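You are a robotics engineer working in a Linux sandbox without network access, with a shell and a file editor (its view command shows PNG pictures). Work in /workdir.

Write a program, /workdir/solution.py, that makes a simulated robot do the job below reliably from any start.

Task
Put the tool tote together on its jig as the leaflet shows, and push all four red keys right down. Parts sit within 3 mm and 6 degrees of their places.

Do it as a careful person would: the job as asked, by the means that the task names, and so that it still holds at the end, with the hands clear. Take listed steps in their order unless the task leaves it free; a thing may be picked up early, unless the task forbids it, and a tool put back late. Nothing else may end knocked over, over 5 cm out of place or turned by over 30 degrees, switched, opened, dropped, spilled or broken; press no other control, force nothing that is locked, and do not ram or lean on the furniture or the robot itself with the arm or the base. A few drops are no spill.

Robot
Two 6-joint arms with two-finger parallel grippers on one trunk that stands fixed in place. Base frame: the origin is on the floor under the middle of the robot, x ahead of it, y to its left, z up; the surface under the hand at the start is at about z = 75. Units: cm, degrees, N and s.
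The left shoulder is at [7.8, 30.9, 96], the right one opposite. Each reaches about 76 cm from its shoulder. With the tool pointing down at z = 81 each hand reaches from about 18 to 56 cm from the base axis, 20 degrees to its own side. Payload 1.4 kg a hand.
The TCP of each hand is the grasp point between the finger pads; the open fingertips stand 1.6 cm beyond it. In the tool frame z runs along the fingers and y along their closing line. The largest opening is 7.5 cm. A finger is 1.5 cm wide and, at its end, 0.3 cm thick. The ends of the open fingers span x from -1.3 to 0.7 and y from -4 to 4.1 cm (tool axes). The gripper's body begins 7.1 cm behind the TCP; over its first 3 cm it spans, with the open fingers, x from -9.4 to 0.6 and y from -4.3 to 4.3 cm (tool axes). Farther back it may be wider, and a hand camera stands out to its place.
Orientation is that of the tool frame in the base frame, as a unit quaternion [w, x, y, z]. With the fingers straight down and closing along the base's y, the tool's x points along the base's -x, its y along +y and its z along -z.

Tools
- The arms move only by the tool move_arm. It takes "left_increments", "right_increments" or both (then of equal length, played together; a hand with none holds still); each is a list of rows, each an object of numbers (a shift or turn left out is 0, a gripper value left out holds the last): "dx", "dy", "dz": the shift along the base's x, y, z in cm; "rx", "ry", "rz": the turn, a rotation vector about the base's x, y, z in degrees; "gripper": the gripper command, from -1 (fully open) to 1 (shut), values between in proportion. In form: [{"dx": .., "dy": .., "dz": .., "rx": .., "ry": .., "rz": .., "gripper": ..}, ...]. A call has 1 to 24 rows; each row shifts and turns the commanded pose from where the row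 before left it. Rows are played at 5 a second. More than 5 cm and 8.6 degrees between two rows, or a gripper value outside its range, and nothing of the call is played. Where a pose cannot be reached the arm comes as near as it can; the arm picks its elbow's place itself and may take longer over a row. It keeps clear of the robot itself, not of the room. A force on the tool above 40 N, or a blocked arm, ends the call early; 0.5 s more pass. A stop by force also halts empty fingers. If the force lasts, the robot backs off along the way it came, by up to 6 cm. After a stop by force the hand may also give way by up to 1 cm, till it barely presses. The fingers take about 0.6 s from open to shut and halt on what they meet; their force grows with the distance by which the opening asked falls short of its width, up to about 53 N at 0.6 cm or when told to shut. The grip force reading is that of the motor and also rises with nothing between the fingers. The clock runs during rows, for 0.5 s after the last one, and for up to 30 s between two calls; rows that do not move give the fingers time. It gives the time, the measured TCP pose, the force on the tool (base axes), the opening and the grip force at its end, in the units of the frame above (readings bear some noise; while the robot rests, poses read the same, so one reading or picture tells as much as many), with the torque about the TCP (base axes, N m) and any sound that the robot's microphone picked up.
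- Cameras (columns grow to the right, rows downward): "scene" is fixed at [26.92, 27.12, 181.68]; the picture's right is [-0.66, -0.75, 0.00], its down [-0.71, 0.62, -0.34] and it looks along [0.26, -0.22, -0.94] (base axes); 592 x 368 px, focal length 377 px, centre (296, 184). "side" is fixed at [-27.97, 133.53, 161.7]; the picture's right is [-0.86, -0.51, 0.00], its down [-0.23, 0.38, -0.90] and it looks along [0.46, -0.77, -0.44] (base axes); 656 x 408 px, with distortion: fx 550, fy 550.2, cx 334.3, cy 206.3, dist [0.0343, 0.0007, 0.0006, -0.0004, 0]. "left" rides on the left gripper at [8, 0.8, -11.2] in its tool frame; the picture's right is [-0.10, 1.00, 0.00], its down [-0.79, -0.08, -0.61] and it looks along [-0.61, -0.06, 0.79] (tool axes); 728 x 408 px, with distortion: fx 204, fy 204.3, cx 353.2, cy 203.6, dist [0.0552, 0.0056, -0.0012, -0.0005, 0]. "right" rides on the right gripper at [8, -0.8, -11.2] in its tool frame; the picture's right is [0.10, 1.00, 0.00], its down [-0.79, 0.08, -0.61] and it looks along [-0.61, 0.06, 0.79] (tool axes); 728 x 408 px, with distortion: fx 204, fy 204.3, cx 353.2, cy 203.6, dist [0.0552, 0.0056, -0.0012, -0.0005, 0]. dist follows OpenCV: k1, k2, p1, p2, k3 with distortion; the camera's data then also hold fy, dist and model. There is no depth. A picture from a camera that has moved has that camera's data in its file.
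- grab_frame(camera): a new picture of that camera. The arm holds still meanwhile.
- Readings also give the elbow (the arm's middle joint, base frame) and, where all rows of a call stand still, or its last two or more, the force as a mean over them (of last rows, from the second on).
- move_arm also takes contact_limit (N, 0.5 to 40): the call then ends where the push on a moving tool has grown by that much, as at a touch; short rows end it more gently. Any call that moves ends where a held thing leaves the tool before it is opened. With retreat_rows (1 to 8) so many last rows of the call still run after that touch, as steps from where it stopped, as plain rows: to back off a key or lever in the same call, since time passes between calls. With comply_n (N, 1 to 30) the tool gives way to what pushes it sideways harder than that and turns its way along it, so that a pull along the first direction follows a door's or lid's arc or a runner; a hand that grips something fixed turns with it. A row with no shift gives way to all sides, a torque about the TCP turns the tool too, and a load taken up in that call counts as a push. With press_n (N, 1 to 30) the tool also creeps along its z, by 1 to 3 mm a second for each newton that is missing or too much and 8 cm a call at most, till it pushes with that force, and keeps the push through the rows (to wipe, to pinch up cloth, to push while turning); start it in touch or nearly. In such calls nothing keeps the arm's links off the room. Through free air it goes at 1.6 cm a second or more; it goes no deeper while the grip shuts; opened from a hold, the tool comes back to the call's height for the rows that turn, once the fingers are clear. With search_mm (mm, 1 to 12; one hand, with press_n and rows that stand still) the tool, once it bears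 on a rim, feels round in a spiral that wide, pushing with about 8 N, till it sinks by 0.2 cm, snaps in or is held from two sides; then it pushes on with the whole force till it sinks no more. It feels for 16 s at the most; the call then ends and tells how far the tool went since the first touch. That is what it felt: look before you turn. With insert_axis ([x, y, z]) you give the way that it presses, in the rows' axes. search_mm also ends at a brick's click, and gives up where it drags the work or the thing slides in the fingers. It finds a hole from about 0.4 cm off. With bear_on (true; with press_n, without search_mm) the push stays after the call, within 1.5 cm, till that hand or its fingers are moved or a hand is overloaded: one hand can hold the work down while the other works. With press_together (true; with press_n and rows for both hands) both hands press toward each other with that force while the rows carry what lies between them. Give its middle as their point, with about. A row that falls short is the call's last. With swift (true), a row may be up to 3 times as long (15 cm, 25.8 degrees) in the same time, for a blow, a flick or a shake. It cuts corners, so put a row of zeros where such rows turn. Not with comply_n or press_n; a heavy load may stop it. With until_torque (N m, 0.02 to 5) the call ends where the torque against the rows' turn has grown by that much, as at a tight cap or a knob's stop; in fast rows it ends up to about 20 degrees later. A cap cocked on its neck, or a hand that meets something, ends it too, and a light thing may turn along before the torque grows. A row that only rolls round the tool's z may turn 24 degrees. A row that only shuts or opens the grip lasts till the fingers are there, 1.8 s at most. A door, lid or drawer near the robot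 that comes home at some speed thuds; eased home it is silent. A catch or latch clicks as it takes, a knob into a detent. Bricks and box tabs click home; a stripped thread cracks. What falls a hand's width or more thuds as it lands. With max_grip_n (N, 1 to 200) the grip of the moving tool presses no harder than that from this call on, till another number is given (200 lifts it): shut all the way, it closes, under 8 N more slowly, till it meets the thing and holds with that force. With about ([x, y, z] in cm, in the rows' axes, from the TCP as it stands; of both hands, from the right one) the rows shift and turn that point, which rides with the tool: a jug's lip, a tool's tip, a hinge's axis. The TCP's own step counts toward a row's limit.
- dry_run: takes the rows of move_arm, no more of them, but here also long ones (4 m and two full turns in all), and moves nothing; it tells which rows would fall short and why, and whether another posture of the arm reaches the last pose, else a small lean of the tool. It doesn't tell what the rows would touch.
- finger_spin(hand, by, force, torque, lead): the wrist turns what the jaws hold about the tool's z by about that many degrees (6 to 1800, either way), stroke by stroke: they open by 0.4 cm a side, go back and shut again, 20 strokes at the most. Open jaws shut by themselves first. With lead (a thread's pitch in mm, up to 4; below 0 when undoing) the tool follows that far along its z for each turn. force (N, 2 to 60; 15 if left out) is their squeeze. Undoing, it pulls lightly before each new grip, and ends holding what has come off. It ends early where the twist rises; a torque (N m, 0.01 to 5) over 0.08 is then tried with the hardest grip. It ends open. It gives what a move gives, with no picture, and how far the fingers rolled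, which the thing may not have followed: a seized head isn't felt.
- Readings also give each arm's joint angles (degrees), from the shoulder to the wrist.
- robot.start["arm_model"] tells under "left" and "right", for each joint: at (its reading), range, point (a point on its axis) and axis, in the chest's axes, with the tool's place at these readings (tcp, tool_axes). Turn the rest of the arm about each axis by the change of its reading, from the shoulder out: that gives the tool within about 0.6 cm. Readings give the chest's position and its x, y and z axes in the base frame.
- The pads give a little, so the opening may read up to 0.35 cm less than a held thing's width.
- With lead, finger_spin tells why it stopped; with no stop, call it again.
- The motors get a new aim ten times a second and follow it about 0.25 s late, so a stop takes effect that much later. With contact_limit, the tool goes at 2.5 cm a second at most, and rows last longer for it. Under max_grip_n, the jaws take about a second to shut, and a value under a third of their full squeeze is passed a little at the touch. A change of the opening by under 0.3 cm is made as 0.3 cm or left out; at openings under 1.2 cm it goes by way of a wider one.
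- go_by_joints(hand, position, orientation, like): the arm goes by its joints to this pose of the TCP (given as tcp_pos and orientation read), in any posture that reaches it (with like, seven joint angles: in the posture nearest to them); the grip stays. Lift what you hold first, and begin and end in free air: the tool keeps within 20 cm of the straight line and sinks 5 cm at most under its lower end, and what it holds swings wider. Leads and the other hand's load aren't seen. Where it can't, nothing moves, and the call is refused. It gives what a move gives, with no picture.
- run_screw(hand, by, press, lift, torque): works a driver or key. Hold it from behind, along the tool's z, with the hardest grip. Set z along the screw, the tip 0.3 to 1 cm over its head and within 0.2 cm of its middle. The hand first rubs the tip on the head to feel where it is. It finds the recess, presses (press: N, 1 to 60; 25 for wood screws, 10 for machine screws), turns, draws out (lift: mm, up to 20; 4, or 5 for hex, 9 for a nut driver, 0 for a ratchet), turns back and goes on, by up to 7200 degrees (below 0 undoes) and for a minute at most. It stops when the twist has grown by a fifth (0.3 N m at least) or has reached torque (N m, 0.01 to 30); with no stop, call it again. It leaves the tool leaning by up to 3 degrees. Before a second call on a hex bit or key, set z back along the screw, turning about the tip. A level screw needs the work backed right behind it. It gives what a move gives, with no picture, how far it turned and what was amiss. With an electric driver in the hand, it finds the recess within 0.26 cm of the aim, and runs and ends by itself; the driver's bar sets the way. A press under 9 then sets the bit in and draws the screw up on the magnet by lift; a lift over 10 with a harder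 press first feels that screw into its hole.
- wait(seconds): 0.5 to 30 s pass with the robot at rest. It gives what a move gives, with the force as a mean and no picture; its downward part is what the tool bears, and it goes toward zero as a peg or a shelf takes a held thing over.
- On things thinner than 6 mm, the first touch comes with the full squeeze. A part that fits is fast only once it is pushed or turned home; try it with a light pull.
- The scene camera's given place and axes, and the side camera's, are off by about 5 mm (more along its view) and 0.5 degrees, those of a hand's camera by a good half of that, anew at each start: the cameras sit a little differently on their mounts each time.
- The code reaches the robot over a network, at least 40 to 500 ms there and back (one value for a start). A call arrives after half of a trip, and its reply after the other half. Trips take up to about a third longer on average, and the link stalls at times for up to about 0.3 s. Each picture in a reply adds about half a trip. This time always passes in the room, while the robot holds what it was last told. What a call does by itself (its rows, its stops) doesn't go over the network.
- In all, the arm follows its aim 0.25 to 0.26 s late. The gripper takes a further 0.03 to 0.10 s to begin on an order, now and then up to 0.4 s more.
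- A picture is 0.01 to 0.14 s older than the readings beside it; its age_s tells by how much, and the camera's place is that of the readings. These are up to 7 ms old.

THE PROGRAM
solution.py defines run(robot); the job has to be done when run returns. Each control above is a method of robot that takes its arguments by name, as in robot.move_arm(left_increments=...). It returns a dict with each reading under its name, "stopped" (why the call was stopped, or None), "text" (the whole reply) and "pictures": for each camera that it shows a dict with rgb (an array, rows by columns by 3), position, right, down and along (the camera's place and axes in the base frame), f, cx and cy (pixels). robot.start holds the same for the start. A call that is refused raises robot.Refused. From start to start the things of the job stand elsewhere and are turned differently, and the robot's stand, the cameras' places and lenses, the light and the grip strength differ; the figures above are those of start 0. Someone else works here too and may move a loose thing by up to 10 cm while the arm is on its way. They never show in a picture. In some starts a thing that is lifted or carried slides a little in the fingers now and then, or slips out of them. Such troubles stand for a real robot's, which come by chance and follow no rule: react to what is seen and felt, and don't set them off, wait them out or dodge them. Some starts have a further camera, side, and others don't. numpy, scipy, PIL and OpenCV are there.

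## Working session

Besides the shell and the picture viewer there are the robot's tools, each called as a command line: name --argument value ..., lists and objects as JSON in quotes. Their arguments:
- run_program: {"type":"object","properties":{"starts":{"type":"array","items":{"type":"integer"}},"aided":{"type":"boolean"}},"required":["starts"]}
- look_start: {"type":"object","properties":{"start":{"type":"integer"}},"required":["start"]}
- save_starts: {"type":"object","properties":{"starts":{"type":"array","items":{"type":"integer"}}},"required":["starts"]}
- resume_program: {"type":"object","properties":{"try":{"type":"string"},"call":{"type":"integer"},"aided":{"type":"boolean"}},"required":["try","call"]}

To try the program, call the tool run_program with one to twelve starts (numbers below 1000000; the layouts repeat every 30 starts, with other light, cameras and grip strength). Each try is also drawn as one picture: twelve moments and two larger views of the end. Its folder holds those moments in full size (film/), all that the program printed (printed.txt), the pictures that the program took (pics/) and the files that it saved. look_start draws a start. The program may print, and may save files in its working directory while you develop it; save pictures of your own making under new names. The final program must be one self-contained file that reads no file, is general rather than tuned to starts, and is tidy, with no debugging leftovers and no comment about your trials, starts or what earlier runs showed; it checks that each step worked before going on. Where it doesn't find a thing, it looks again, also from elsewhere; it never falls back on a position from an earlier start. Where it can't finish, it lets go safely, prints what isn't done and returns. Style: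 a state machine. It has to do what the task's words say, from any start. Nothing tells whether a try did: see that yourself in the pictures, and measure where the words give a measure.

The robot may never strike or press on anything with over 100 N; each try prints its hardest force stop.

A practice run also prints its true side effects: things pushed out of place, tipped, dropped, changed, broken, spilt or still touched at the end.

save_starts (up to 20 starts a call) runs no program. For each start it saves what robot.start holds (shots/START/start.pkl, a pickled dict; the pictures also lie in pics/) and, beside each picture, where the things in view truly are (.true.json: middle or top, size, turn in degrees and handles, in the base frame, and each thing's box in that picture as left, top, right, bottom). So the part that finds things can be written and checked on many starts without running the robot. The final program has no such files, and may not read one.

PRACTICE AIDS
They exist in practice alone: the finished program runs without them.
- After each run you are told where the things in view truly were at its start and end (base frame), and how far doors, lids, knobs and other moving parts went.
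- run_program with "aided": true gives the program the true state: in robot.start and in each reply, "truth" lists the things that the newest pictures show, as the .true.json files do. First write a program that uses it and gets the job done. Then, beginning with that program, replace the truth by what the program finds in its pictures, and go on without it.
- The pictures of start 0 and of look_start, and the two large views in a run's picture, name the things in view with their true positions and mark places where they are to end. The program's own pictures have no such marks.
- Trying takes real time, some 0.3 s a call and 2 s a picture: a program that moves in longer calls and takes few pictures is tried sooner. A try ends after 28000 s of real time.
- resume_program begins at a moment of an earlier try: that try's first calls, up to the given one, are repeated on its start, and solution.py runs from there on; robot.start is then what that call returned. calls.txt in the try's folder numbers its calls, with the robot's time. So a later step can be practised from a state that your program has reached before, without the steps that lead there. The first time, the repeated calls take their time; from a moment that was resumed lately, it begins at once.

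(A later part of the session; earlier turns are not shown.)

```bash
cd /workdir && cat src/50* src/55*
```

```text
# ---------------------------------------------------------------- what is known about the scene

# Pixels by which a whole straight edge may seem to lie off its place.
LINE_ERROR = 0.3
# Below this share of agreeing edges a picture is not believed.
POOR_FIT = 0.3


def climb(score, start, doubt, rounds=5, count=240):
    """The best-scoring pose near the start, by drawing ever narrower samples."""
    random, middle = np.random.default_rng(0), np.zeros(6)
    for _ in range(rounds):
        trials = random.multivariate_normal(middle, doubt, count)
        best = trials[np.argsort(-score(start @ twist(trials)))[:count // 12]]
        middle, doubt = best.mean(0), 0.8 * np.cov(best.T) + 0.1 * doubt
    return start @ twist(middle)


def tone_agreement(view, points, tones, cameras):
    """Correlation of the points' own tones with the picture, for each pose of the camera."""
    seen = sample(view.tone, view.project(points, cameras)) * TONE_WEIGHTS
    seen, tones = seen - seen.mean(-2, keepdims=True), (tones - tones.mean(0)) * TONE_WEIGHTS
    return (seen * tones).sum((-1, -2)) / (np.linalg.norm(seen, axis=(-1, -2)) * np.linalg.norm(tones) + 1e-9)


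class Body:
    """A thing with a pose: fixed, lying loose, or riding in the hand that holds it."""

    def __init__(self, name, shape, place=None):
        self.name, self.shape, self.known = name, shape, place is not None
        self.local = place if self.known else np.eye(4)
        self.holder = self.block = self.slot = None

    @property
    def pose(self):
        return self.holder.pose @ self.local if self.holder else self.local

    @property
    def solid(self):
        return self.shape, self.pose


class World:
    """The bodies and the arms, with one covariance over all that is unknown about them."""

    def __init__(self, fixed, parts):
        self.fixed, self.parts, self.arms = fixed, parts, []
        self.finger, self.carriage, self.palm = finger_shape(), carriage_shape(), palm_shape()
        self.wrist, self.limb = wrist_shape(), limb_shape()
        self.table = Shape([box(-23, 19, -50, 50, -3, -BOARD_THICKNESS)], "pine", 50)
        for k, part in enumerate(parts):
            part.block = np.arange(6 * k, 6 * k + 6)
        self.cov = np.diag(np.r_[np.tile(spread(0.01, 0.05), len(parts)), Arm.DOUBT, Arm.DOUBT] ** 2)

    @property
    def bodies(self):
        return self.fixed + [part for part in self.parts if part.known]

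    def find_jig(self, view):
        """The pose of the robot's base frame from a fixed camera, and how well the jig matches there."""
        solids = [body.solid for body in self.bodies] + [(self.table, np.eye(4))]
        above = np.array(list(itertools.product(np.arange(-22.3, 19, 1.5), np.arange(-49.3, 50, 1.5), [30])))
        reach, which, _ = cast(solids, above, np.tile(-Z, (len(above), 1)))
        points, tones = above - np.outer(reach, Z), np.array([TONES[shape.material] for shape, _ in solids])[which]

        def score(jigs):
            return np.concatenate([tone_agreement(view, points, tones, inverse(batch) @ view.pose)
                                   for batch in np.array_split(jigs, len(jigs) // 200 + 1)])

        guesses = np.array([shift(x, y, TABLE_HEIGHT + BOARD_THICKNESS) @ spin("z", angle * DEG) for x, y, angle
                            in itertools.product(range(34, 70, 3), range(-27, 28, 3), range(-24, 25, 8))])
        jig = climb(score, guesses[score(guesses).argmax()], np.diag(spread((2, 2, 0), (0, 0, 4)) ** 2))
        return inverse(jig), score(jig[None])[0]

    def link(self, body):
        out = body.holder.link(len(self.cov)) if body.holder else np.zeros((6, len(self.cov)))
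        if body.block is not None:
            out[:, body.block] = adjoint(body.pose)
        return out

    def loosen(self, parts, sigmas, frame=None):
        """Allows for an unseen motion of the parts, all as one, in the axes of a frame."""
        frame = shift(parts[0].pose[:3, 3]) if frame is None else frame
        effect = np.zeros((len(self.cov), 6))
        for part in parts:
            effect[part.block] = adjoint(inverse(part.pose) @ frame) * sigmas
        self.cov = self.cov + effect @ effect.T

    def assume(self, part, place, sigmas, frame=None, holder=None):
        """Forgets what was known of a part and starts from a new guess."""
        part.holder, part.known = holder, True
        part.local = inverse(holder.pose) @ place if holder else place
        self.cov = self.cov.copy()
        self.cov[part.block], self.cov[:, part.block] = 0, 0
        self.loosen([part], sigmas, frame)

    def relabel(self, part, turn):
        """Describes a part by a turn that leaves it the same."""
        change = np.eye(len(self.cov))
        change[np.ix_(part.block, part.block)] = adjoint(inverse(turn))
        part.local, self.cov = part.local @ turn, change @ self.cov @ change.T

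    def doubt(self, part):
        """Standard deviations of a part's pose, in its own axes."""
        link = adjoint(inverse(part.pose)) @ self.link(part)
        return np.sqrt(np.diag(link @ self.cov @ link.T))

    def age(self, arm):
        """An arm's passing errors change as it moves."""
        keep = np.exp(-arm.travelled / (15 * DEG)) * 0.9 if arm.travelled else 1
        block, arm.travelled = arm.block[-6:], 0.0
        scale = np.ones(len(self.cov))
        scale[block] = keep
        self.cov = self.cov * scale * scale[:, None]
        self.cov[block, block] += (1 - keep ** 2) * (0.15 * DEG) ** 2
        arm.errors = arm.errors * np.array([1, 1, 1, keep])[:, None]
        arm.refresh()

    def save(self):
        return self.cov, [dict(vars(thing)) for thing in self.parts + self.arms]

    def restore(self, saved):
        self.cov = saved[0]
        for thing, state in zip(self.parts + self.arms, saved[1]):
            vars(thing).update(state)

    def correct(self, step):
        for arm in self.arms:
            arm.correct(step)
        for part in self.parts:
            part.local = part.local @ twist(step[part.block])

    def hand_solids(self, arm, tool=None, opening=None):
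        tool, half = arm.pose if tool is None else tool, shift(0, (opening or arm.opening) / 2, 0)
        jaws = (tool @ half, tool @ np.diag([1, -1, 1, 1]) @ half)
        return [*itertools.product((self.finger, self.carriage), jaws), (self.palm, tool)]

    def other(self, arm):
        return self.arms[arm is self.arms[0]]

    def arm_solids(self, arm, tool=None):
        """The whole of an arm, roughly, as it stands in the way of the other one."""
        tool = arm.pose if tool is None else tool
        limbs = arm.base @ arm.chain(arm.angles_for(tool))[1:3]
        return self.hand_solids(arm, tool) + [(self.wrist, tool)] + [(self.limb, limb) for limb in limbs]

    def solids(self, arm):
        return [body.solid for body in self.bodies] + self.hand_solids(arm) + self.arm_solids(self.other(arm))

    def absorb(self, arm, view, fingers=False):
        """Moves the estimate until the model's edges lie on the picture's, and notes the share that do."""
        bodies, size = self.bodies, len(self.cov)
        camera = arm.link(size, camera=True)
        links = np.array([self.link(body) for body in bodies] + [arm.link(size)] * 2) - camera
        doubts = links @ self.cov @ links.transpose(0, 2, 1)
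        moved, view.pose = np.zeros(size), arm.camera
        blind = view.blind_spot(self.hand_solids(arm)[2 * fingers:])
        blind = np.maximum(blind, np.minimum(view.blind_spot(self.arm_solids(self.other(arm))[:2]), 1))
        for scale in (8, 4, 2, 1.2, 0.7):
            solids = self.solids(arm)
            which, index, points, pixels, normals = view.edges(solids, range(len(bodies) + 2 * fingers))
            local = np.array([solids[i][0].points[k] for i, k in zip(which, index)])
            lines = np.unique([(i, solids[i][0].lines[k]) for i, k in zip(which, index)], axis=0, return_inverse=True)[1]
            gradient = view.gradient(points, normals)
            slopes = np.c_[gradient, np.cross(points, gradient)]
            doubt = np.sqrt(np.einsum("ni,nij,nj->n", slopes, doubts[which], slopes))
            if scale > 1.2 and (doubt > scale / 2).sum() < 10:
                continue
            width = np.clip(1.5 * doubt, min(scale, 1), scale)
            offsets, strengths, plain = view.find_edges(solids, pixels, normals, int(3 * scale + 1), blind)
            trust = np.minimum(strengths / 0.35, 1) * np.sqrt(strengths / (strengths[:, :1] + 1e-6))
            for _ in range(4):
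                frames = np.array([frame for _, frame in self.solids(arm)])[which]
                now = view.project(carry(frames, local[:, None])[:, 0])
                gaps = offsets - ((now - pixels) * normals).sum(1)[:, None]
                weights = trust / (1 + (gaps / width[:, None]) ** 2) ** 2
                pick = np.arange(len(gaps)), weights.argmax(1)
                gap, weight = gaps[pick], weights[pick] / (1.5 * width) ** 2
                weight /= 1 + LINE_ERROR ** 2 * np.bincount(lines, weight)[lines]
                information, pull = np.zeros((size, size)), np.zeros(size)
                for i in np.unique(which):
                    own = which == i
                    weighted = slopes[own].T * weight[own]
                    information += links[i].T @ (weighted @ slopes[own]) @ links[i]
                    pull += links[i].T @ (weighted @ gap[own])
                system = np.eye(size) + self.cov @ information
                step = np.linalg.solve(system, self.cov @ pull - moved)
                self.correct(step)
                moved, view.pose = moved + step, arm.camera
        self.cov = np.linalg.solve(system, self.cov)
        self.cov = (self.cov + self.cov.T) / 2
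        agrees = (np.abs(gap) < 1) & (strengths[pick] > 0.1)
        votes = plain * np.minimum(6 / np.bincount(lines)[lines], 1)
        view.fit = agrees[plain].mean()
        view.shares = {body: np.average(agrees, weights=votes * (which == i))
                       for i, body in enumerate(bodies) if votes[which == i].sum() > 8}

    def align(self, arm, view):
        """Brings a camera that is far off near enough for its edges to be matched."""
        view.pose = arm.camera
        solids = self.solids(arm) + [(self.table, np.eye(4))]
        rays = view.rays(view.grid(9).reshape(-1, 2))
        reach, which, _ = cast(solids, view.pose[:3, 3], rays)
        tones = np.array([TONES[shape.material] for shape, _ in solids])[which]
        use = (which >= 0) & (tones[:, 2] > TONES["black"][2])
        points = view.pose[:3, 3] + rays[use] * reach[use, None]
        link = adjoint(inverse(view.pose)) @ arm.link(len(self.cov), camera=True)
        doubt = link @ self.cov @ link.T
        found = climb(lambda cameras: tone_agreement(view, points, tones[use], cameras), view.pose,
                      doubt + np.diag(spread(0.3, 1) ** 2), rounds=7)
        step = apart(inverse(view.pose) @ found, np.eye(4))
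        self.correct(self.cov @ link.T @ np.linalg.solve(doubt, step))

    def look(self, arm, fingers=False):
        """Takes a picture with the arm's camera and learns from it."""
        self.age(arm)
        view = View(arm.robot.grab_frame(camera=arm.name)["pictures"][arm.name])
        before = self.save()
        if fingers:
            self.align(arm, view)
        self.absorb(arm, view, fingers)
        if view.fit < POOR_FIT and not fingers:
            self.restore(before)
            self.cov = self.cov + np.diag(np.isin(np.arange(len(self.cov)), arm.block[-6:]) * DEG ** 2)
            self.align(arm, view)
            self.absorb(arm, view)
        if view.fit < POOR_FIT:
            self.restore(before)
            view.pose, view.shares = arm.camera, {}
        self.balance(arm, view)
        return view

    def recapture(self, arm, view, part, sigmas, frame, moves=(SAME,)):
        """Where a part's edges agree badly, tries whether it has moved by more than was allowed for."""
        before, shares = self.save(), view.shares
        pixels, outcomes = view.project(carry(part.pose, part.shape.outline)), [(max(shares[part] + 0.17, 0.45), before, shares)]
        for move in moves:
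            part.local = part.local @ inverse(part.pose) @ move @ part.pose
            self.loosen([part], sigmas, frame)
            self.absorb(arm, view)
            if np.linalg.norm(view.project(carry(part.pose, part.shape.outline)) - pixels, axis=1).max() > 1.5:
                outcomes.append((view.shares.get(part, 0) - 0.1 * (move is not SAME), self.save(), view.shares))
            self.restore(before)
        _, best, view.shares = max(outcomes, key=lambda outcome: outcome[0])
        self.restore(best)
        view.pose = arm.camera
        return best is not before

    def balance(self, arm, view):
        """Takes the camera's colour cast from the blue of the board."""
        pixels = view.grid(16).reshape(-1, 2)
        on_board = (cast(self.solids(arm), view.pose[:3, 3], view.rays(pixels))[1] == 0) & (sample(view.glare, pixels) == 0)
        if on_board.sum() > 40:
            arm.tint = np.median(sample(view.tone, pixels[on_board]), axis=0)[:2] - TONES["blue"][:2]
        view.tint = arm.tint

    def presence(self, arm, view, part):
        """The share of the part's pixels that have its colour, or None if too little of it shows."""
        outline = view.project(carry(part.pose, part.shape.outline))
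        low, high = np.clip([outline.min(0), outline.max(0)], 3, view.size - 4)
        pixels = np.stack(np.meshgrid(*np.linspace(low, high, 45).T), -1).reshape(-1, 2)
        which = cast(self.solids(arm), view.pose[:3, 3], view.rays(pixels))[1].reshape(45, 45)
        inner = cv2.erode((which == self.bodies.index(part)).astype(np.uint8), np.ones((3, 3))).ravel() > 0
        if inner.mean() * np.prod(high - low) < 40:
            return None
        return sample(view.looks_like(part.shape.material).astype(np.float32), pixels[inner]).mean()

    def gaps(self, points, ignore=(), enough=3.0, more=()):
        """The gap from each point to the bodies that no hand holds, and to further solids."""
        flat = points.reshape(-1, 3)
        gaps = np.full(len(flat), float(enough))
        for shape, frame in [body.solid for body in self.bodies if not body.holder and body not in ignore] + [*more]:
            hull = carry(frame, np.array(list(itertools.product(*zip(shape.low, shape.high)))))
            near = np.flatnonzero(flat[:, 2] < hull[:, 2].max() + enough)
            near = near[((flat[near] > hull.min(0) - enough) & (flat[near] < hull.max(0) + enough)).all(1)]
            if len(near):
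                gaps[near] = np.minimum(gaps[near], shape.distance(carry(inverse(frame), flat[near])))
        return gaps.reshape(points.shape[:-1])


def unrest(frame, shape):
    """How far a part may be from a guess that has it lying level, in its own axes: more so at the board's rim."""
    points = carry(frame, shape.outline)
    overhangs = (np.abs(points[:, :2] - BOARD_MIDDLE) > BOARD_REACH).any()
    upward, lengthwise = frame[2, :3] ** 2, np.eye(3)[(shape.high - shape.low).argmax()]
    tilts = np.where(lengthwise, 15, 5) if overhangs else 1
    return spread(1.5 * (1 - upward) + (0.3 if overhangs else 0.05) * upward, tilts * (1 - upward) + 8 * upward)


class Finder:
    """Looks in one picture for a part whose place is not known, by its colour and its silhouette."""

    def __init__(self, world, arm, view, part):
        self.world, self.view, self.shape, self.name = world, view, part.shape, part.name
        self.eye, self.solids = view.pose[:3, 3], world.solids(arm)
        self.alike = view.looks_like(part.shape.material).astype(np.uint8)
        self.explained = view.blind_spot([solid for solid in self.solids if solid[0].material == self.shape.material]) > 0
        self.explained |= view.blind_spot(world.hand_solids(arm)) > 1
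        self.probes = part.shape.outline[::len(part.shape.outline) // 70 + 1]
        self.depth = self.off_colour = None

    def on_level(self, rays, height):
        return self.eye + rays * ((height - self.eye[2]) / np.minimum(rays[:, 2:], -1e-3))

    def patches(self, near):
        """Pixels of each unexplained patch of the right colour over the work area, the likeliest first."""
        mask = cv2.morphologyEx(self.alike * ~self.explained, cv2.MORPH_OPEN, np.ones((3, 3)))
        labels, found = cv2.connectedComponents(mask)[1], []
        for label in np.flatnonzero(np.bincount(labels.ravel())[1:] > 30) + 1:
            pixels = np.argwhere(labels == label)[:, ::-1].astype(float)
            spots = self.on_level(self.view.rays(pixels), 1.0)
            rim = (-0.5, -0.5) if self.shape.material == "pine" else (4, 12)
            inside = (np.abs(spots[:, :2] - BOARD_MIDDLE) < BOARD_REACH + rim).all(1)
            inside &= np.linalg.norm(spots - self.eye, axis=1) < 45
            distance = 0 if near is None else np.linalg.norm(spots[:, :2] - near[:2], axis=1).min()
            if inside.sum() > 30 and distance < 2:
                found.append((inside.sum() / (0.3 + distance), pixels[inside]))
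        return [pixels for _, pixels in sorted(found, key=lambda entry: -entry[0])[:4]]

    def score(self, rays, frames):
        """The share of the rays that each pose covers, less what it puts where the part cannot be."""
        origins = np.repeat(carry(inverse(frames), self.eye[None]), len(rays), axis=1)
        directions = rays @ frames[:, :3, :3]
        covered = np.isfinite(self.shape.cast(origins.reshape(-1, 3), directions.reshape(-1, 3))[0])
        points = carry(frames, self.probes)
        pixels = self.view.project(points)
        shows = sample(self.depth, pixels / 4) > np.linalg.norm(points - self.eye, axis=-1) - 0.4
        wrong = np.where(shows & self.view.contains(pixels), sample(self.off_colour, pixels), 0.1)
        sunk = np.minimum(-self.world.gaps(points, enough=0), 0.5)
        return covered.reshape(len(frames), -1).mean(1) - 2 * wrong.mean(1) - 4 * sunk.mean(1)

    def overlaps(self, patch, frames):
        """What each pose's silhouette shares with the patch, over what the two cover together."""
        extent = np.vstack([patch, self.view.project(carry(frames, self.probes)).reshape(-1, 2)])
        low, high = np.clip([extent.min(0) - 2, extent.max(0) + 2], 0, self.view.size - 1).astype(int)
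        stride = int(np.sqrt(np.prod(high - low) / 8000)) + 1
        pixels = np.mgrid[low[0]:high[0] + 1:stride, low[1]:high[1] + 1:stride].reshape(2, -1).T
        pixels = pixels[~self.explained[pixels[:, 1], pixels[:, 0]]]
        rays, alike = self.view.rays(pixels.astype(float)), self.alike[pixels[:, 1], pixels[:, 0]] > 0
        own = alike & (cKDTree(patch).query(pixels, distance_upper_bound=2)[0] < 2)
        depth = cast(self.solids, self.eye, rays)[0]
        hits = np.array([cast([(self.shape, frame)], self.eye, rays)[0] < depth + 0.2 for frame in frames])
        return (hits & alike).sum(1) / np.maximum((hits | own).sum(1), 1)

    def stretch(self, patch, start, sigmas):
        """Adjusts a pose until its silhouette reaches as far as the patch does, in every direction."""
        def flatten(points):
            local = carry(inverse(self.view.pose), points)
            return local[:, :2] / np.maximum(local[:, 2:], 1e-3) * self.view.focal

        def misfit(step):
            beyond = (flatten(carry(start @ twist(step * sigmas), points)) @ directions).max(0) - reach.max(0) - 0.5
            return np.r_[np.where(cut_off, np.minimum(beyond, 0), beyond), step]

        points, flat = np.vstack(self.shape.corners), flatten(self.eye + self.view.rays(patch))
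        angles = np.arange(24) * 15 * DEG
        directions = np.linalg.inv(np.linalg.cholesky(np.cov(flat.T) + np.eye(2))).T @ [np.cos(angles), np.sin(angles)]
        directions /= np.linalg.norm(directions, axis=0)
        reach = flat @ directions
        tips = patch[reach.argmax(0)]
        cut_off = ~self.view.contains(tips, 3) | (sample(self.depth, tips / 4) < np.linalg.norm(start[:3, 3] - self.eye) - 4)
        return start @ twist(least_squares(misfit, np.zeros(6), bounds=(-3, 3), loss="soft_l1", max_nfev=25).x * sigmas)

    def guesses(self, patch):
        """Poses that could account for a patch, each with a bonus for being likely."""
        middle = (self.shape.low + self.shape.high) / 2
        size = np.linalg.norm(self.shape.high - middle)
        headings = spin("z", np.linspace(0, 2 * np.pi, int(9 * size), endpoint=False))
        all_rays = self.view.rays(patch)
        rays = all_rays[::len(patch) // 160 + 1]
        sigmas = spread((0.3, 0.3, 0.01), (0.1, 0.1, 20 / size))
        for k, rest in enumerate(KINDS[self.name].rests):
            spots = self.on_level(all_rays, carry(rest, middle[None])[0, 2])
            spots = spots[np.unique(np.floor(spots[:, :2] / (0.4 + size / 25)), axis=0, return_index=True)[1]]
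            centred = pose(rest[:3, :3]) @ shift(-middle)
            frames = (shift(spots[::len(spots) // 70 + 1])[:, None] @ headings).reshape(-1, 4, 4)
            scores = np.concatenate([self.score(rays[::3], batch @ centred)
                                     for batch in np.array_split(frames, len(frames) // 1500 + 1)])
            first = frames[scores.argmax()]
            second = frames[(scores - (frames[:, :3, 0] @ first[:3, 0] > 0.7)).argmax()]
            for start in (first, second):
                found = climb(lambda trials: self.score(rays, trials @ centred), start, np.diag(sigmas ** 2), 3, 120)
                yield found @ centred, 0.03 * (k == 0)
                yield self.stretch(patch, found @ centred, unrest(found @ centred, self.shape)), 0.03 * (k == 0)
        if self.name == "key":
            yield from ((shift(RACK[0], RACK[1] + y, 3 - KEY_NECK), 0.05) for y in POCKETS)

    def candidates(self, near=None):
        """Up to three different poses that fit the likeliest patch, each with its merit."""
        for patch in self.patches(near):
            if self.depth is None:
                grid = self.view.grid(4)
                depth = cast(self.solids, self.eye, self.view.rays(grid.reshape(-1, 2)))[0].reshape(grid.shape[:2])
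                self.depth = cv2.erode(np.minimum(depth, 999).astype(np.float32), np.ones((2, 2)))
                self.off_colour = np.clip(cv2.distanceTransform(1 - self.alike, cv2.DIST_L2, 3) / 3 - 0.25, 0, 1)
            frames, bonuses = map(np.array, zip(*self.guesses(patch)))
            merits, found = self.overlaps(patch, frames) + bonuses, []
            for k in np.argsort(-merits):
                alike = [frames[k] @ turn for turn in KINDS[self.name].turns]
                if merits[k] > max(0.35, merits.max() - 0.15) and all(
                        np.abs(apart(frame, other) / spread(0.6, 15)).max() > 1 for frame in alike for other, _ in found):
                    found.append((frames[k], merits[k]))
            if found:
                return found[:3]
        return []
```

```bash
cd /workdir && cat src/60*
```

```text
# ---------------------------------------------------------------- keeping clear of things

# Degrees by which an arm may swing across the robot's front to work down at the board.
MOST_SWING = 60


class Grasp(NamedTuple):
    """A way to take a part: the turn under which it is seen, the tool's pose on it, and the opening."""
    merit: float
    arm: Arm
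    part: Body
    turn: np.ndarray
    hold: np.ndarray
    opening: float


def gripped_width(part, hold):
    hold = squared(hold)
    pads = carry(hold, np.array(list(itertools.product((-0.3, 0.15, 0.6), [0], (0.3, 0.65, 1.0, 1.4)))))
    return sum(20 - part.shape.cast(pads - 20 * way, np.tile(way, (len(pads), 1)))[0].min()
               for way in (hold[:3, 1], -hold[:3, 1]))


def backed_off(tool, distance):
    """The tool drawn back, half along its fingers and half upward."""
    back = Z - 0.7 * tool[:3, 2]
    return shift(np.multiply.outer(distance, back / np.linalg.norm(back))) @ tool


class Planner:
    """Checks and finds ways for a hand, and for what it carries, among the known bodies."""

    def __init__(self, world):
        self.world, self.failed = world, []
        self.backdrop = Shape([box(17.5, 60, -90, 90, -BOARD_THICKNESS, 27)], "white", 50)
        self.trunk = Shape([box(-30, 15.5, -30, 30, 0, 85.5)], "black", 50)

    @property
    def surroundings(self):
        """The leaflet with all that is behind the jig, and the robot's own trunk."""
        return [(self.backdrop, SAME), (self.trunk, self.world.arms[0].base)]

    def arm_gaps(self, arm, angles, opening, ignore=(), load=None, more=()):
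        """The least gap of the hand, its load and the forearm in each posture; the board may come nearer."""
        world = self.world
        points = hand_points(opening) if load is None else np.vstack([hand_points(opening), load])
        points = carry(arm.place(angles), points)
        joints = carry(arm.base, arm.joint_lines(angles)[0])
        limbs = np.concatenate([np.linspace(joints[..., k, :], joints[..., k + 1, :], 5, axis=-2) for k in (2, 3)], -2)
        more, ignore = [*more, *self.surroundings], [*ignore, world.fixed[0]]
        beside = (np.abs(points[..., :2] - BOARD_MIDDLE) - BOARD_REACH).max(-1)
        above = np.minimum(np.maximum(points[..., 2], beside), points[..., 2] + BOARD_THICKNESS)
        return np.min([world.gaps(points, ignore, 3.0, more).min(-1), above.min(-1) + 0.6,
                       world.gaps(limbs, ignore, 8.0, more).min(-1) - 5], axis=0)

    def in_the_way(self, arm, tools=()):
        """The solids of the other arm and its load, where it is and at further poses."""
        other = self.world.other(arm)
        return [solid for tool in (other.pose, *tools) for solid in self.world.arm_solids(other, tool)
                + ([(other.held.shape, tool @ other.held.local)] if other.held else [])]

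    def ladder(self, arm, foot, opening, load):
        """Postures that rise from a pose for as long as they stay clear, aslant if they must, and their gaps."""
        heights, ladders = np.arange(0, 26, 0.8), []
        rises = [np.outer(heights, Z + slant) for slant in (0 * Z, -0.3 * X, 0.3 * Y, -0.3 * Y, 0.3 * X, -foot[:3, 2])]
        for rise in [*rises, np.outer(heights, Z) - np.outer(np.minimum(heights, 2.4), Z + foot[:3, 2])]:
            rungs = arm.angles_for(shift(rise) @ foot)
            rungs = arm.eased_in(rungs, rungs[:1])
            gaps = self.arm_gaps(arm, rungs, opening, load=load, more=self.in_the_way(arm))
            ladders.append((rungs, gaps, min(gaps[0] - 0.2, 0.8) - np.minimum.accumulate(gaps)))
            if ladders[-1][2].max() < 0:
                break
        least = max(min(squeeze[5] for _, _, squeeze in ladders), 0) + 1e-6
        rungs, gaps, squeeze = max(ladders, key=lambda ladder: np.sum(ladder[2] < least))
        return rungs[squeeze < min(least, 0.6)], gaps[squeeze < min(least, 0.6)]

    def withdraw(self, arm):
        """Raises an empty hand off whatever it is at."""
        rungs = self.ladder(arm, arm.pose, arm.opening, np.zeros((0, 3)))[0][:6]
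        if len(rungs) > 1:
            arm.sweep(rungs, 0.8)

    def objection(self, arm, postures):
        """What the robot would have against running through some postures."""
        postures = postures[np.unique(np.linspace(0, len(postures) - 1, 22).round().astype(int))]
        text = arm.robot.dry_run(**{arm.name + "_increments": arm.rows(postures, (99, 180))})["text"]
        return text if "would meet" in text else ""

    def crossings(self):
        """Heights at which to cross over, each with two bends to the path and the gap to keep: the plainest first."""
        levels, random = (-9, 3, 6, 9, 12, 15, 18, 21, 25, 30), np.random.default_rng(0)
        yield from ((level, np.zeros((2, 6)), 1.8) for level in levels)
        for k in range(300):
            bends = random.normal(size=(2, 6)) * [[1], [0.5]] * (12, 20, 20, 20, 12, 12) * min(0.4 + k / 100, 1.5) * DEG
            yield random.choice(levels), bends, 1.8 if k < 150 else 1.0

    def travel(self, arm, goal, opening=None):
        """Takes the hand to a pose by the lowest way that is clear: up, across by the joints, and down."""
        if arm.room(arm.angles_for(goal)) < -3:
            raise Setback(f"the {arm.name} arm cannot reach that far")
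        load = carry(arm.held.local, arm.held.shape.outline) if arm.held else np.zeros((0, 3))
        widest, more, objections = max(arm.opening, opening or 0), self.in_the_way(arm), 0
        ladders = [self.ladder(arm, arm.pose, arm.opening, load), self.ladder(arm, goal, opening or arm.opening, load)]
        levels = [carry(arm.place(rungs), np.vstack([hand_points(widest), load]))[..., 2].min(1) for rungs, _ in ladders]
        for level, bends, margin in self.crossings():
            (up, up_gaps), (down, down_gaps) = [[column[:np.sum(heights < level) + 1] for column in ladder]
                                                for ladder, heights in zip(ladders, levels)]
            ends = np.array([up[-1], down[-1]])
            shares = np.linspace(0, 1, int((np.ptp(ends, axis=0).max() + 3 * np.abs(bends).max()) / (2 * DEG)) + 2)
            across = np.c_[1 - shares, shares] @ ends + np.sin(np.outer(shares, (np.pi, 2 * np.pi))) @ bends
            across = arm.eased_in(across, ends)
            gaps = self.arm_gaps(arm, across, widest, load=load, more=more)
            if gaps.min() > margin and objections < 20:
                if not self.objection(arm, np.vstack([up[::3], across, down[::-3]])):
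                    break
                objections += 1
        else:
            raise Setback(f"no clear way for the {arm.name} arm")
        for leg, gaps, width in ((up, up_gaps, None), (across, gaps, opening), (down[::-1], down_gaps, None)):
            if len(leg) > 1:
                arm.sweep(leg, 2.6 if gaps.min() > 1.5 else 1.3, width)

    def shown(self, arm, spots, tools, margin):
        """For each pose of an open hand, which spots lie within its picture and not behind its fingers."""
        eye, hand = arm.mount[:3, 3], self.world.hand_solids(arm, SAME, OPEN - margin / 25)
        free = np.isinf(cast(hand, eye, (carry(inverse(tools), spots) - eye).reshape(-1, 3))[0])
        return free.reshape(len(tools), -1) & arm.lens.contains(arm.lens.project(spots, tools @ arm.mount), margin)

    def vantage(self, arm, spots, toward, distance, busy=()):
        """A pose from which the camera sees the spots, as nearly as it can from the given side and
        distance, and clear of the poses that the other hand is about to take."""
        world, other = self.world, self.world.other(arm)
        tools = np.array([tool_at((0, 0, 0), heading, lean)
                          for heading in range(-90, 91, 15) for lean in range(-12, 61, 12)])
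        sights = np.array([(across, -up, 1) for across in (-0.9, -0.45, 0, 0.45, 0.9) for up in (0.15, 0.55)])
        sights /= np.linalg.norm(sights, axis=1, keepdims=True)
        cameras, scales = tools @ arm.mount, np.array([1, 1.25, 1.55])[:, None, None]
        lines = sights @ np.swapaxes(cameras[:, :3, :3], 1, 2)
        eyes = spots.mean(0) - distance * scales[..., None] * lines
        tools = (shift(eyes - cameras[:, None, :3, 3]) @ tools[:, None]).reshape(-1, 4, 4)
        eyes, angles = eyes.reshape(-1, 3), arm.angles_for(tools)
        costs = np.arccos(np.clip(-lines @ toward / np.linalg.norm(toward), -1, 1)) + 0.6 * (scales - sights[:, 2])
        costs = costs.ravel() + 4 * (1 - self.shown(arm, spots, tools, 25).mean(1))
        costs += 0.08 * np.linalg.norm(angles - arm.angles, axis=1)
        order = np.argsort(costs)
        order = order[(arm.room(angles[order]) > 3) & (angles[order, 2] > LEAST_BEND + EASY_MARGIN[2])]
        more = self.in_the_way(arm, busy) if len(busy) else []
        solids = [body.solid for body in world.bodies] + (world.arm_solids(other) if len(busy) else [])
        for batch in np.array_split(order, len(order) // 150 + 1):
            batch = batch[world.gaps(carry(tools[batch], hand_points(OPEN)[::11]), more=more + self.surroundings).min(1) > 2.5]
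            if not len(batch):
                continue
            sight = (spots - eyes[batch, None]).reshape(-1, 3)
            far = np.linalg.norm(sight, axis=1)
            hidden = cast(solids, np.repeat(eyes[batch], len(spots), 0), sight / far[:, None])[0] < far - 0.3
            hidden = hidden.reshape(len(batch), -1).mean(1)
            for k in np.argsort(costs[batch] + 3 * hidden)[:25]:
                if hidden[k] < 0.6 and self.arm_gaps(arm, angles[batch[k]], OPEN, more=more) > 2.2:
                    if not len(busy) or self.arms_pass(arm, angles[batch[k]], busy):
                        return tools[batch[k]]
        return None

    def arms_pass(self, arm, angles, busy):
        """Whether the robot lets an arm take a posture, with room to spare, and the other one its poses."""
        other = self.world.other(arm)
        postures = np.vstack([other.angles, other.angles_for(busy)])
        forearms = [np.linspace(*np.moveaxis(which.joint_lines(at)[0][..., 2:4, :], -2, 0), 8).reshape(-1, 3)
                    for which, at in ((arm, angles), (other, postures))]
        if cKDTree(forearms[0]).query(forearms[1])[0].min() < 20:
            return False
        own = arm.rows(np.linspace(arm.angles, angles + (3 * DEG * -arm.sign, 0, 0, 0, 0, 0), 8), (99, 180))
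        theirs = other.rows(postures, (99, 180))
        reply = arm.robot.dry_run(**{arm.name + "_increments": own + [{}] * len(theirs),
                                     other.name + "_increments": [{}] * len(own) + theirs})
        return "other arm" not in reply["text"]

    def approach(self, part, hold):
        """How far the hand must back off from a hold to be clear of the part."""
        distances = np.arange(2, 9, 0.5)
        tips = carry(inverse(part.pose) @ backed_off(part.pose @ hold, distances), hand_points(0.0)[:40])
        clear = part.shape.distance(tips.reshape(-1, 3)).reshape(len(distances), -1).min(1) > 0.9
        return distances[np.argmax(clear)]

    def merit(self, arm, tools, opening, ignore):
        """From 0 to 1 by how easily the hand gets to these poses; below 0 if it does not."""
        angles = arm.angles_for(tools)
        room = (min(arm.room(angles).min(), MOST_SWING + (arm.sign * angles[..., 0]).min() / DEG) + 2) / 10
        return room if room < 0 else min(room, (self.arm_gaps(arm, angles, opening, ignore).min() - 0.1) / 0.6, 1)

    def grasps(self, arm, part, holds, place=None):
        """The ways to take a part where it is, or at another place, with one of the holds; the best first."""
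        found = []
        for (rank, hold), turn in itertools.product(enumerate(holds), KINDS[part.name].turns):
            tool = (part.pose if place is None else place) @ turn @ hold
            if tool[2, 2] > -0.4 or abs(tool[2, 1]) > 0.6 or arm.room(arm.angles_for(tool)) < -2:
                continue
            for slack, loss in ((2.2, 0), (1.4, 0.1), (0.8, 0.3)):
                opening = round(gripped_width(part, hold) + slack, 1)
                if not 0 < opening <= OPEN or part.shape.distance(carry(hold, hand_points(opening))).min() < 0.18:
                    break
                merit = self.merit(arm, backed_off(tool, np.linspace(0, self.approach(part, hold), 4)), opening, [part])
                loss += 0.3 * sum(np.abs(apart(tool, other) / spread(2, 20)).max() < 1 for other in self.failed)
                if merit > 0:
                    found.append(Grasp(merit - loss - 0.2 * rank / len(holds), arm, part, turn, hold, opening))
                if merit > 0.85:
                    break
            if sum(grasp.merit > 0.85 for grasp in found) > 7:
                break
        return sorted(found, key=lambda grasp: -grasp.merit)

    def free_places(self, part, sign):
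        """Poses on free stretches of the board, the handiest for the arm on that side first."""
        rest = KINDS[part.name].rests[0]
        if part.name == "key":
            spots = [(x, y + 3 * sign) for x in (-13, -16.5) for y in (0, -5, 5, -10, 10)]
            headings = [-90 - sign * angle for angle in (20, -5, 50, 90, -45, 135, -90, 180)]
        elif part.name == "handle":
            spots, headings = [(-2, 41), (-4, 39), (-1, 43), (-14.5, 8), (-17, 8), (-15, 0)], (0, 90, 70, 110)
        else:
            spots = itertools.product((-12, -6, 0, 6), sign * np.arange(-9, 43, 3))
            spots = sorted((spot for spot in spots if spot[0] < -10 or abs(spot[1]) > 19),
                           key=lambda spot: np.linalg.norm(spot - part.pose[:2, 3]))
            rest, headings = SAME, sorted((0, 180, 90, -90), key=lambda angle: -spin("z", angle * DEG)[:3, 0] @ part.pose[:3, 0])
        for heading, spot in itertools.product(headings, spots):
            place = shift(*spot, 0) @ spin("z", heading * DEG) @ rest
            points = carry(place, part.shape.outline)
            if (np.abs(points[:, :2] - BOARD_MIDDLE) < BOARD_REACH).all() and \
                    self.world.gaps(points, [part, self.world.fixed[0]]).min() > (2.5 if part.name == "key" else 1.0):
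                yield place

    def handy_places(self, part, arm, holds):
        """The free places at which the arm could take a part with one of the holds."""
        return list(itertools.islice((place for place in self.free_places(part, arm.sign) if any(
            grasp.merit > 0.6 for grasp in self.grasps(arm, part, holds, place))), 16))

    def setting_down(self, arm, part, hold, place, tilts):
        """The pose in which a hand can leave a part at a place, tilted about its length if it is to roll over."""
        for turn, tilt in itertools.product(KINDS[part.name].turns, tilts):
            goal = place @ turn @ spin("z" if part.name == "key" else "x", tilt * DEG)
            goal = shift(0, 0, -carry(goal, part.shape.points)[:, 2].min()) @ goal
            tools = backed_off(goal @ hold, np.array([0, 2, 4]))
            if tools[0, 2, 2] < -0.4 and self.merit(arm, tools, gripped_width(part, hold) + 0.8, [part]) > 0.4:
                return goal
        return None

    def relay(self, part, arm, holds):
        """A grasp on a part, and where to set it down so that the arm can then take it with one of the holds;
        failing that, so that it lies in the open and better turned."""
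        lifts = [grasp for mover in self.world.arms for grasp in self.grasps(mover, part, KINDS[part.name].lifts or holds)]
        if not lifts:
            return None
        handy, places = self.handy_places(part, arm, holds), list(self.free_places(part, arm.sign))
        tilts = (48, -48) if abs(part.pose[2, gripped_axis(holds[0])]) > 0.7 else (0,)
        plans = []
        for choice, loss in ((handy, 0), (places, 0.4)):
            for grasp in sorted(lifts, key=lambda grasp: -grasp.merit):
                if plans and grasp.merit - loss < plans[-1][0].merit:
                    break
                goals = (self.setting_down(grasp.arm, part, squared(grasp.hold), place, tilts) for place in choice)
                goal = next((goal for goal in goals if goal is not None), None)
                if goal is not None:
                    plans.append((grasp._replace(merit=grasp.merit - loss), goal))
        return plans[-1] if plans else None

    def plan(self, parts, arm, holds):
        """The best grasps on the parts, each with None, or with the place to set the part down at first."""
        plans = [(grasp, None) for part in parts for grasp in self.grasps(arm, part, holds)[:1]]
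        if not any(grasp.merit > 0.55 for grasp, _ in plans):
            plans += filter(None, (self.relay(part, arm, holds) for part in parts))
        return plans

    def obstacles(self, slot, shape):
        """The loose parts that lie where a part has to pass to get into its slot."""
        frames = np.concatenate([between(a, b, np.linspace(0, 1, 12)) for a, b in zip(slot.way, slot.way[1:])])
        swept = carry(frames, shape.outline).reshape(-1, 3)
        return [part for part in self.world.parts if part.known and not part.slot and not slot.has_taken(part)
                and part.shape.distance(carry(inverse(part.pose), swept)).min() < 0.7]
```

```bash
cd /workdir && cat src/70*
```

```text
# ---------------------------------------------------------------- looking, taking and putting down

SEIZED = spread((0.05, 0.04, 0.05), (0.5, 0.5, 0.7))
SLIP = spread((0.06, 0.01, 0.06), (0.2, 0.8, 0.3))
SLID = spread((0.5, 0.02, 0.5), (0.3, 6, 0.5))
NUDGED = spread((0.25, 0.25, 0.03), (0.7, 0.7, 4))
JOSTLED = spread((0.02, 0.02, 0.005), (0.15, 0.05, 0.1))


def top_of(part):
    """Points spread over the upper half of a part."""
    spots = carry(part.pose, np.array(list(itertools.product(*np.linspace(part.shape.low, part.shape.high, 3).T))))
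    return spots[spots[:, 2] > spots[:, 2].mean() + 0.2]


def upright_at(part):
    return shift(centre_of(part)[:3, 3])


def broadside(part, arm):
    """The way from a part to where an arm's camera would see one of its gripped faces, from the front and above."""
    face = part.holder.pose[:3, 1]
    return face * np.sign(face @ (arm.pose - part.pose)[:3, 3]) + 0.6 * (Z - X)


def sway(*shifts):
    """Two small shifts to wiggle a part by."""
    return np.c_[np.array(shifts), np.zeros((2, 3))]


def rock(pivot, *turns):
    """Two small turns about a point to wiggle a part by."""
    return np.c_[np.cross(pivot, turns), np.array(turns)]


def slides(arm):
    """The ways in which a part may have sunk and swung between the pads without leaving them."""
    pads = arm.pose @ CONTACT
    downhill = pads[:3, 1] * pads[2, 1] - Z
    moves = [shift(fall * downhill) @ pads @ spin("y", angle * DEG) @ inverse(pads)
             for fall in (0, 1.5, 3, 4.5, 6) for angle in (0, 16, -16, 32, -32)]
    return [SAME] + [move for move in moves[1:] if arm.held.shape.distance(
        carry(inverse(move @ arm.held.pose) @ pads, hand_points(0.0)[:24] - CONTACT[:3, 3])).min() < 0.5]


class Handling:
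    """Single actions of the hands, each checked by the cameras."""

    def __init__(self, world):
        self.world, self.planner, self.observer = world, Planner(world), None

    def park(self, arm):
        if np.abs(arm.angles - arm.parked()).max() > 5 * DEG:
            self.planner.travel(arm, arm.place(arm.parked()))

    def go(self, arm, goal, opening=None):
        """Travels with one arm, once the other is out of the way."""
        self.observer = None
        with contextlib.suppress(Setback):
            self.park(self.world.other(arm))
        self.planner.travel(arm, goal, opening)

    def post_observer(self, arm, tools, spots, toward, distance):
        """Brings the idle hand to where its camera sees the other one at work."""
        observer = self.world.other(arm)
        tool = self.planner.vantage(observer, np.array(spots, float), np.array(toward), distance, tools)
        self.observer = None
        if tool is not None:
            with contextlib.suppress(Setback):
                self.planner.travel(observer, tool, OPEN)
                self.observer = observer

    def find(self, arm, view, part, near=None):
        """Looks for a part in a picture, and keeps the pose whose silhouette and edges agree best."""
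        world, part.known = self.world, False
        before, outcomes = world.save(), []
        for place, merit in Finder(world, arm, view, part).candidates(near):
            world.assume(part, place, np.minimum(unrest(place, part.shape), spread(0.4, 10)), place)
            world.absorb(arm, view)
            if view.shares.get(part, merit - 0.2) > 0.35:
                outcomes.append((merit + 0.7 * view.shares.get(part, 0), world.save(), view.shares))
            world.restore(before)
        if outcomes:
            _, best, view.shares = max(outcomes, key=lambda outcome: outcome[0])
            world.restore(best)
        view.pose = arm.camera
        return part.known

    def observe(self, arm, fingers=False):
        """Looks, forgets loose parts that are gone from their places, and finds lost ones."""
        view = self.world.look(arm, fingers)
        if view.fit < POOR_FIT:
            return view
        for part in self.world.parts[1:]:
            if part.known and not part.holder and not part.slot and np.linalg.norm(part.pose[:3, 3] - view.pose[:3, 3]) < 35:
                presence = self.world.presence(arm, view, part)
                part.known = presence is None or presence > 0.35 or view.shares.get(part, 0) > 0.5
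        for kind in KINDS:
            lost = [part for part in self.world.parts if part.name == kind and not part.known]
            while lost and self.find(arm, view, lost[0]):
                lost.pop(0)
        return view

    def look_at(self, arm, spots, toward, distance):
        tool = self.planner.vantage(arm, spots, toward, distance)
        if tool is not None:
            self.go(arm, tool, OPEN)
        return self.observe(arm)

    def review(self, arm):
        """Draws an empty hand back, and looks at what it has left behind."""
        with contextlib.suppress(Setback):
            self.planner.withdraw(arm)
        return [self.observe(eye) for eye in (arm, self.observer) if eye]

    def inspect(self, arm, part):
        """Looks closely at a loose part from above and works out anew how it lies, until all of it is in view."""
        for toward in (Z, Z - 0.4 * X, Z + 0.4 * Y):
            middle, spots = centre_of(part)[:3, 3], top_of(part)
            tool = self.planner.vantage(arm, spots, toward, 15 + 0.25 * np.ptp(spots, axis=0).max())
            if tool is None:
                continue
            self.go(arm, tool, OPEN)
            part.known = False
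            view = self.world.look(arm)
            if not self.find(arm, view, part, middle):
                raise Setback(f"a {part.name} is no longer where it was")
            if self.planner.shown(arm, top_of(part), arm.pose[None], 6).all() and view.shares.get(part, 0) > 0.6:
                return

    def confirm(self, arm, part):
        """Makes sure that a part still is where the hand is going."""
        before = part.pose
        self.world.loosen([part], 0.1 * NUDGED, upright_at(part))
        view = self.observe(arm)
        if not part.known or np.abs(apart(part.pose, before) / spread(1.0, 20)).max() > 1:
            raise Setback(f"a {part.name} is no longer where it was")
        return view

    def take(self, grasp):
        _, arm, part, turn, hold, opening = grasp
        self.world.relabel(part, turn)
        self.planner.failed.append(part.pose @ hold)
        self.go(arm, backed_off(part.pose @ hold, self.planner.approach(part, hold)), opening)
        self.confirm(arm, part)
        arm.settle(backed_off(part.pose @ hold, self.planner.approach(part, hold)), 0.2, 1.5, tries=2)
        arm.slide(part.pose @ hold, 0.8)
        self.confirm(arm, part)
        arm.settle(part.pose @ hold, 0.1, 1.0, CONTACT[:3, 3], 3)
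        arm.grip(0)
        if abs(arm.opening - gripped_width(part, hold) + 0.1) > 0.3:
            arm.grip(opening)
            self.world.loosen([part], NUDGED, upright_at(part))
            raise Setback(f"the fingers did not close on the {part.name}")
        self.world.assume(part, arm.pose @ inverse(squared(inverse(part.pose) @ arm.pose)), SEIZED, arm.pose @ CONTACT, arm)
        arm.held, arm.width = part, arm.opening
        self.planner.failed.pop()

    def pick(self, grasp):
        self.take(grasp)
        grasp.arm.slide(shift(0, 0, 2.2) @ grasp.arm.pose, 0.6)
        self.watch(grasp.arm)

    def has_lost(self, arm):
        """Whether the part has slipped out of the fingers; if so, it counts as lost near the hand."""
        part = arm.held
        if part and arm.opening < arm.width - 0.5:
            part.local = part.pose
            arm.held, part.holder, part.known = None, None, False
        return part is not arm.held

    def watch(self, arm):
        """Measures how the part sits in the fingers."""
        part, before = arm.held, arm.held.local
        if self.has_lost(arm):
            raise Setback(f"the {part.name} slipped out of the fingers")
        for fitted in self.world.parts:
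            if fitted.slot:
                self.world.loosen([fitted], JOSTLED)
        self.world.loosen([part], SLIP * (1 if self.observer else 0.3), arm.pose @ CONTACT)
        view = self.observe(self.observer or arm)
        share = view.shares.get(part, 1)
        if share < (0.65 if self.observer or part.name == "key" else 0.3 * (part.name == "end")):
            self.world.recapture(self.observer or arm, view, part, SLID, arm.pose @ CONTACT, slides(arm) if share < 0.3 else [SAME])
        if self.observer:
            self.observe(arm)
        if np.abs(apart(inverse(part.local) @ CONTACT, inverse(before) @ CONTACT) / spread(1.5, 15)).max() > 1:
            raise Setback(f"the {part.name} has slid in the fingers")

    def offset(self, arm, goal, spot=(0, 0, 0)):
        """What is left to go for a spot of the held part: shift and turn."""
        return apart(goal @ shift(spot), arm.held.pose @ shift(spot))

    def move(self, arm, goal, pace=0.8, touching=False):
        arm.slide(goal @ inverse(arm.held.local), pace, touching)

    def bring(self, arm, goal, shifts, turns=0.7, spot=(0, 0, 0)):
        """Brings the held part to a pose in free air, until the pictures show it there."""
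        for _ in range(3):
            local = arm.held.local
            arm.settle(goal @ inverse(local), shifts, turns, carry(local, np.array([spot]))[0])
            self.watch(arm)
            if (np.abs(self.offset(arm, goal, spot)) < 1.3 * spread(shifts, turns)).all():
                return True
        return False

    def stroke(self, arm, start, end, spot, force, wiggle=None):
        """Moves the held part from one pose to another, while in touch, and wiggles a spot of it if asked."""
        count = 12 if wiggle is not None else rows_for([start, end], 0.25) + 1
        frames = between(start, end, np.minimum(np.arange(1, count + 1) / (count - 1), 1))
        if wiggle is not None:
            phase = np.arange(1, count + 1) / count * 2 * np.pi
            steps = np.outer(np.sin(2 * phase), wiggle[0]) + np.outer(np.sin(3 * phase), wiggle[1])
            frames = twist(steps) @ frames
        path = arm.angles_for(frames @ inverse(arm.held.local))
        arm.follow(path, True, lead=arm.give(path, force, carry(arm.held.local, np.array([spot]))[0]))

    def insert(self, arm, slot, aside, spot, depth, stride, most, wiggle):
        """Slides the held part into a slot until a spot of it is within a depth of its place, or it sticks or strays.

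        Where it sticks, the push grows up to the most and the part is wiggled.
        """
        goal, way = shift(aside) @ slot.goal, slot.inward
        force, left = 0.0, self.offset(arm, goal, spot)[:3] @ way
        while left > depth and force <= most and slot.astray(arm.held) < 1.3:
            step = min(left - depth + 0.15, stride)
            self.stroke(arm, shift(-left * way) @ goal, shift((step - left) * way) @ goal, spot, force * way,
                        wiggle * min(0.8 + 0.2 * force, 1.6) if force else None)
            before, left = left, self.offset(arm, goal, spot)[:3] @ way
            force = max(force - 1.0, 0) if before - left > 0.4 * step else force + 1.0

    def let_go(self, arm, slack=1.2):
        part = arm.held
        arm.grip(arm.width + slack)
        self.world.assume(part, part.pose, spread(0.15, 2), upright_at(part))
        arm.held = None

    def set_down(self, arm, place):
        part = arm.held
        self.go(arm, shift(0, 0, 1.5) @ place @ inverse(part.local))
        self.watch(arm)
        self.bring(arm, shift(0, 0, 0.6) @ place, 0.25, 2)
        self.move(arm, shift(0, 0, -0.05) @ place, touching=True)
        self.let_go(arm, 0.8)
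        self.planner.withdraw(arm)
        return part

    def press(self, arm, tool, spot, direction, forces):
        """Pushes with the shut fingertips, from a pose in touch, with one force after the other."""
        angles = arm.angles_for(tool)
        leads = np.array([arm.give(angles, force * direction, spot) for force in forces])
        arm.follow(np.tile(angles, (len(forces), 1)), True, lead=leads)
```

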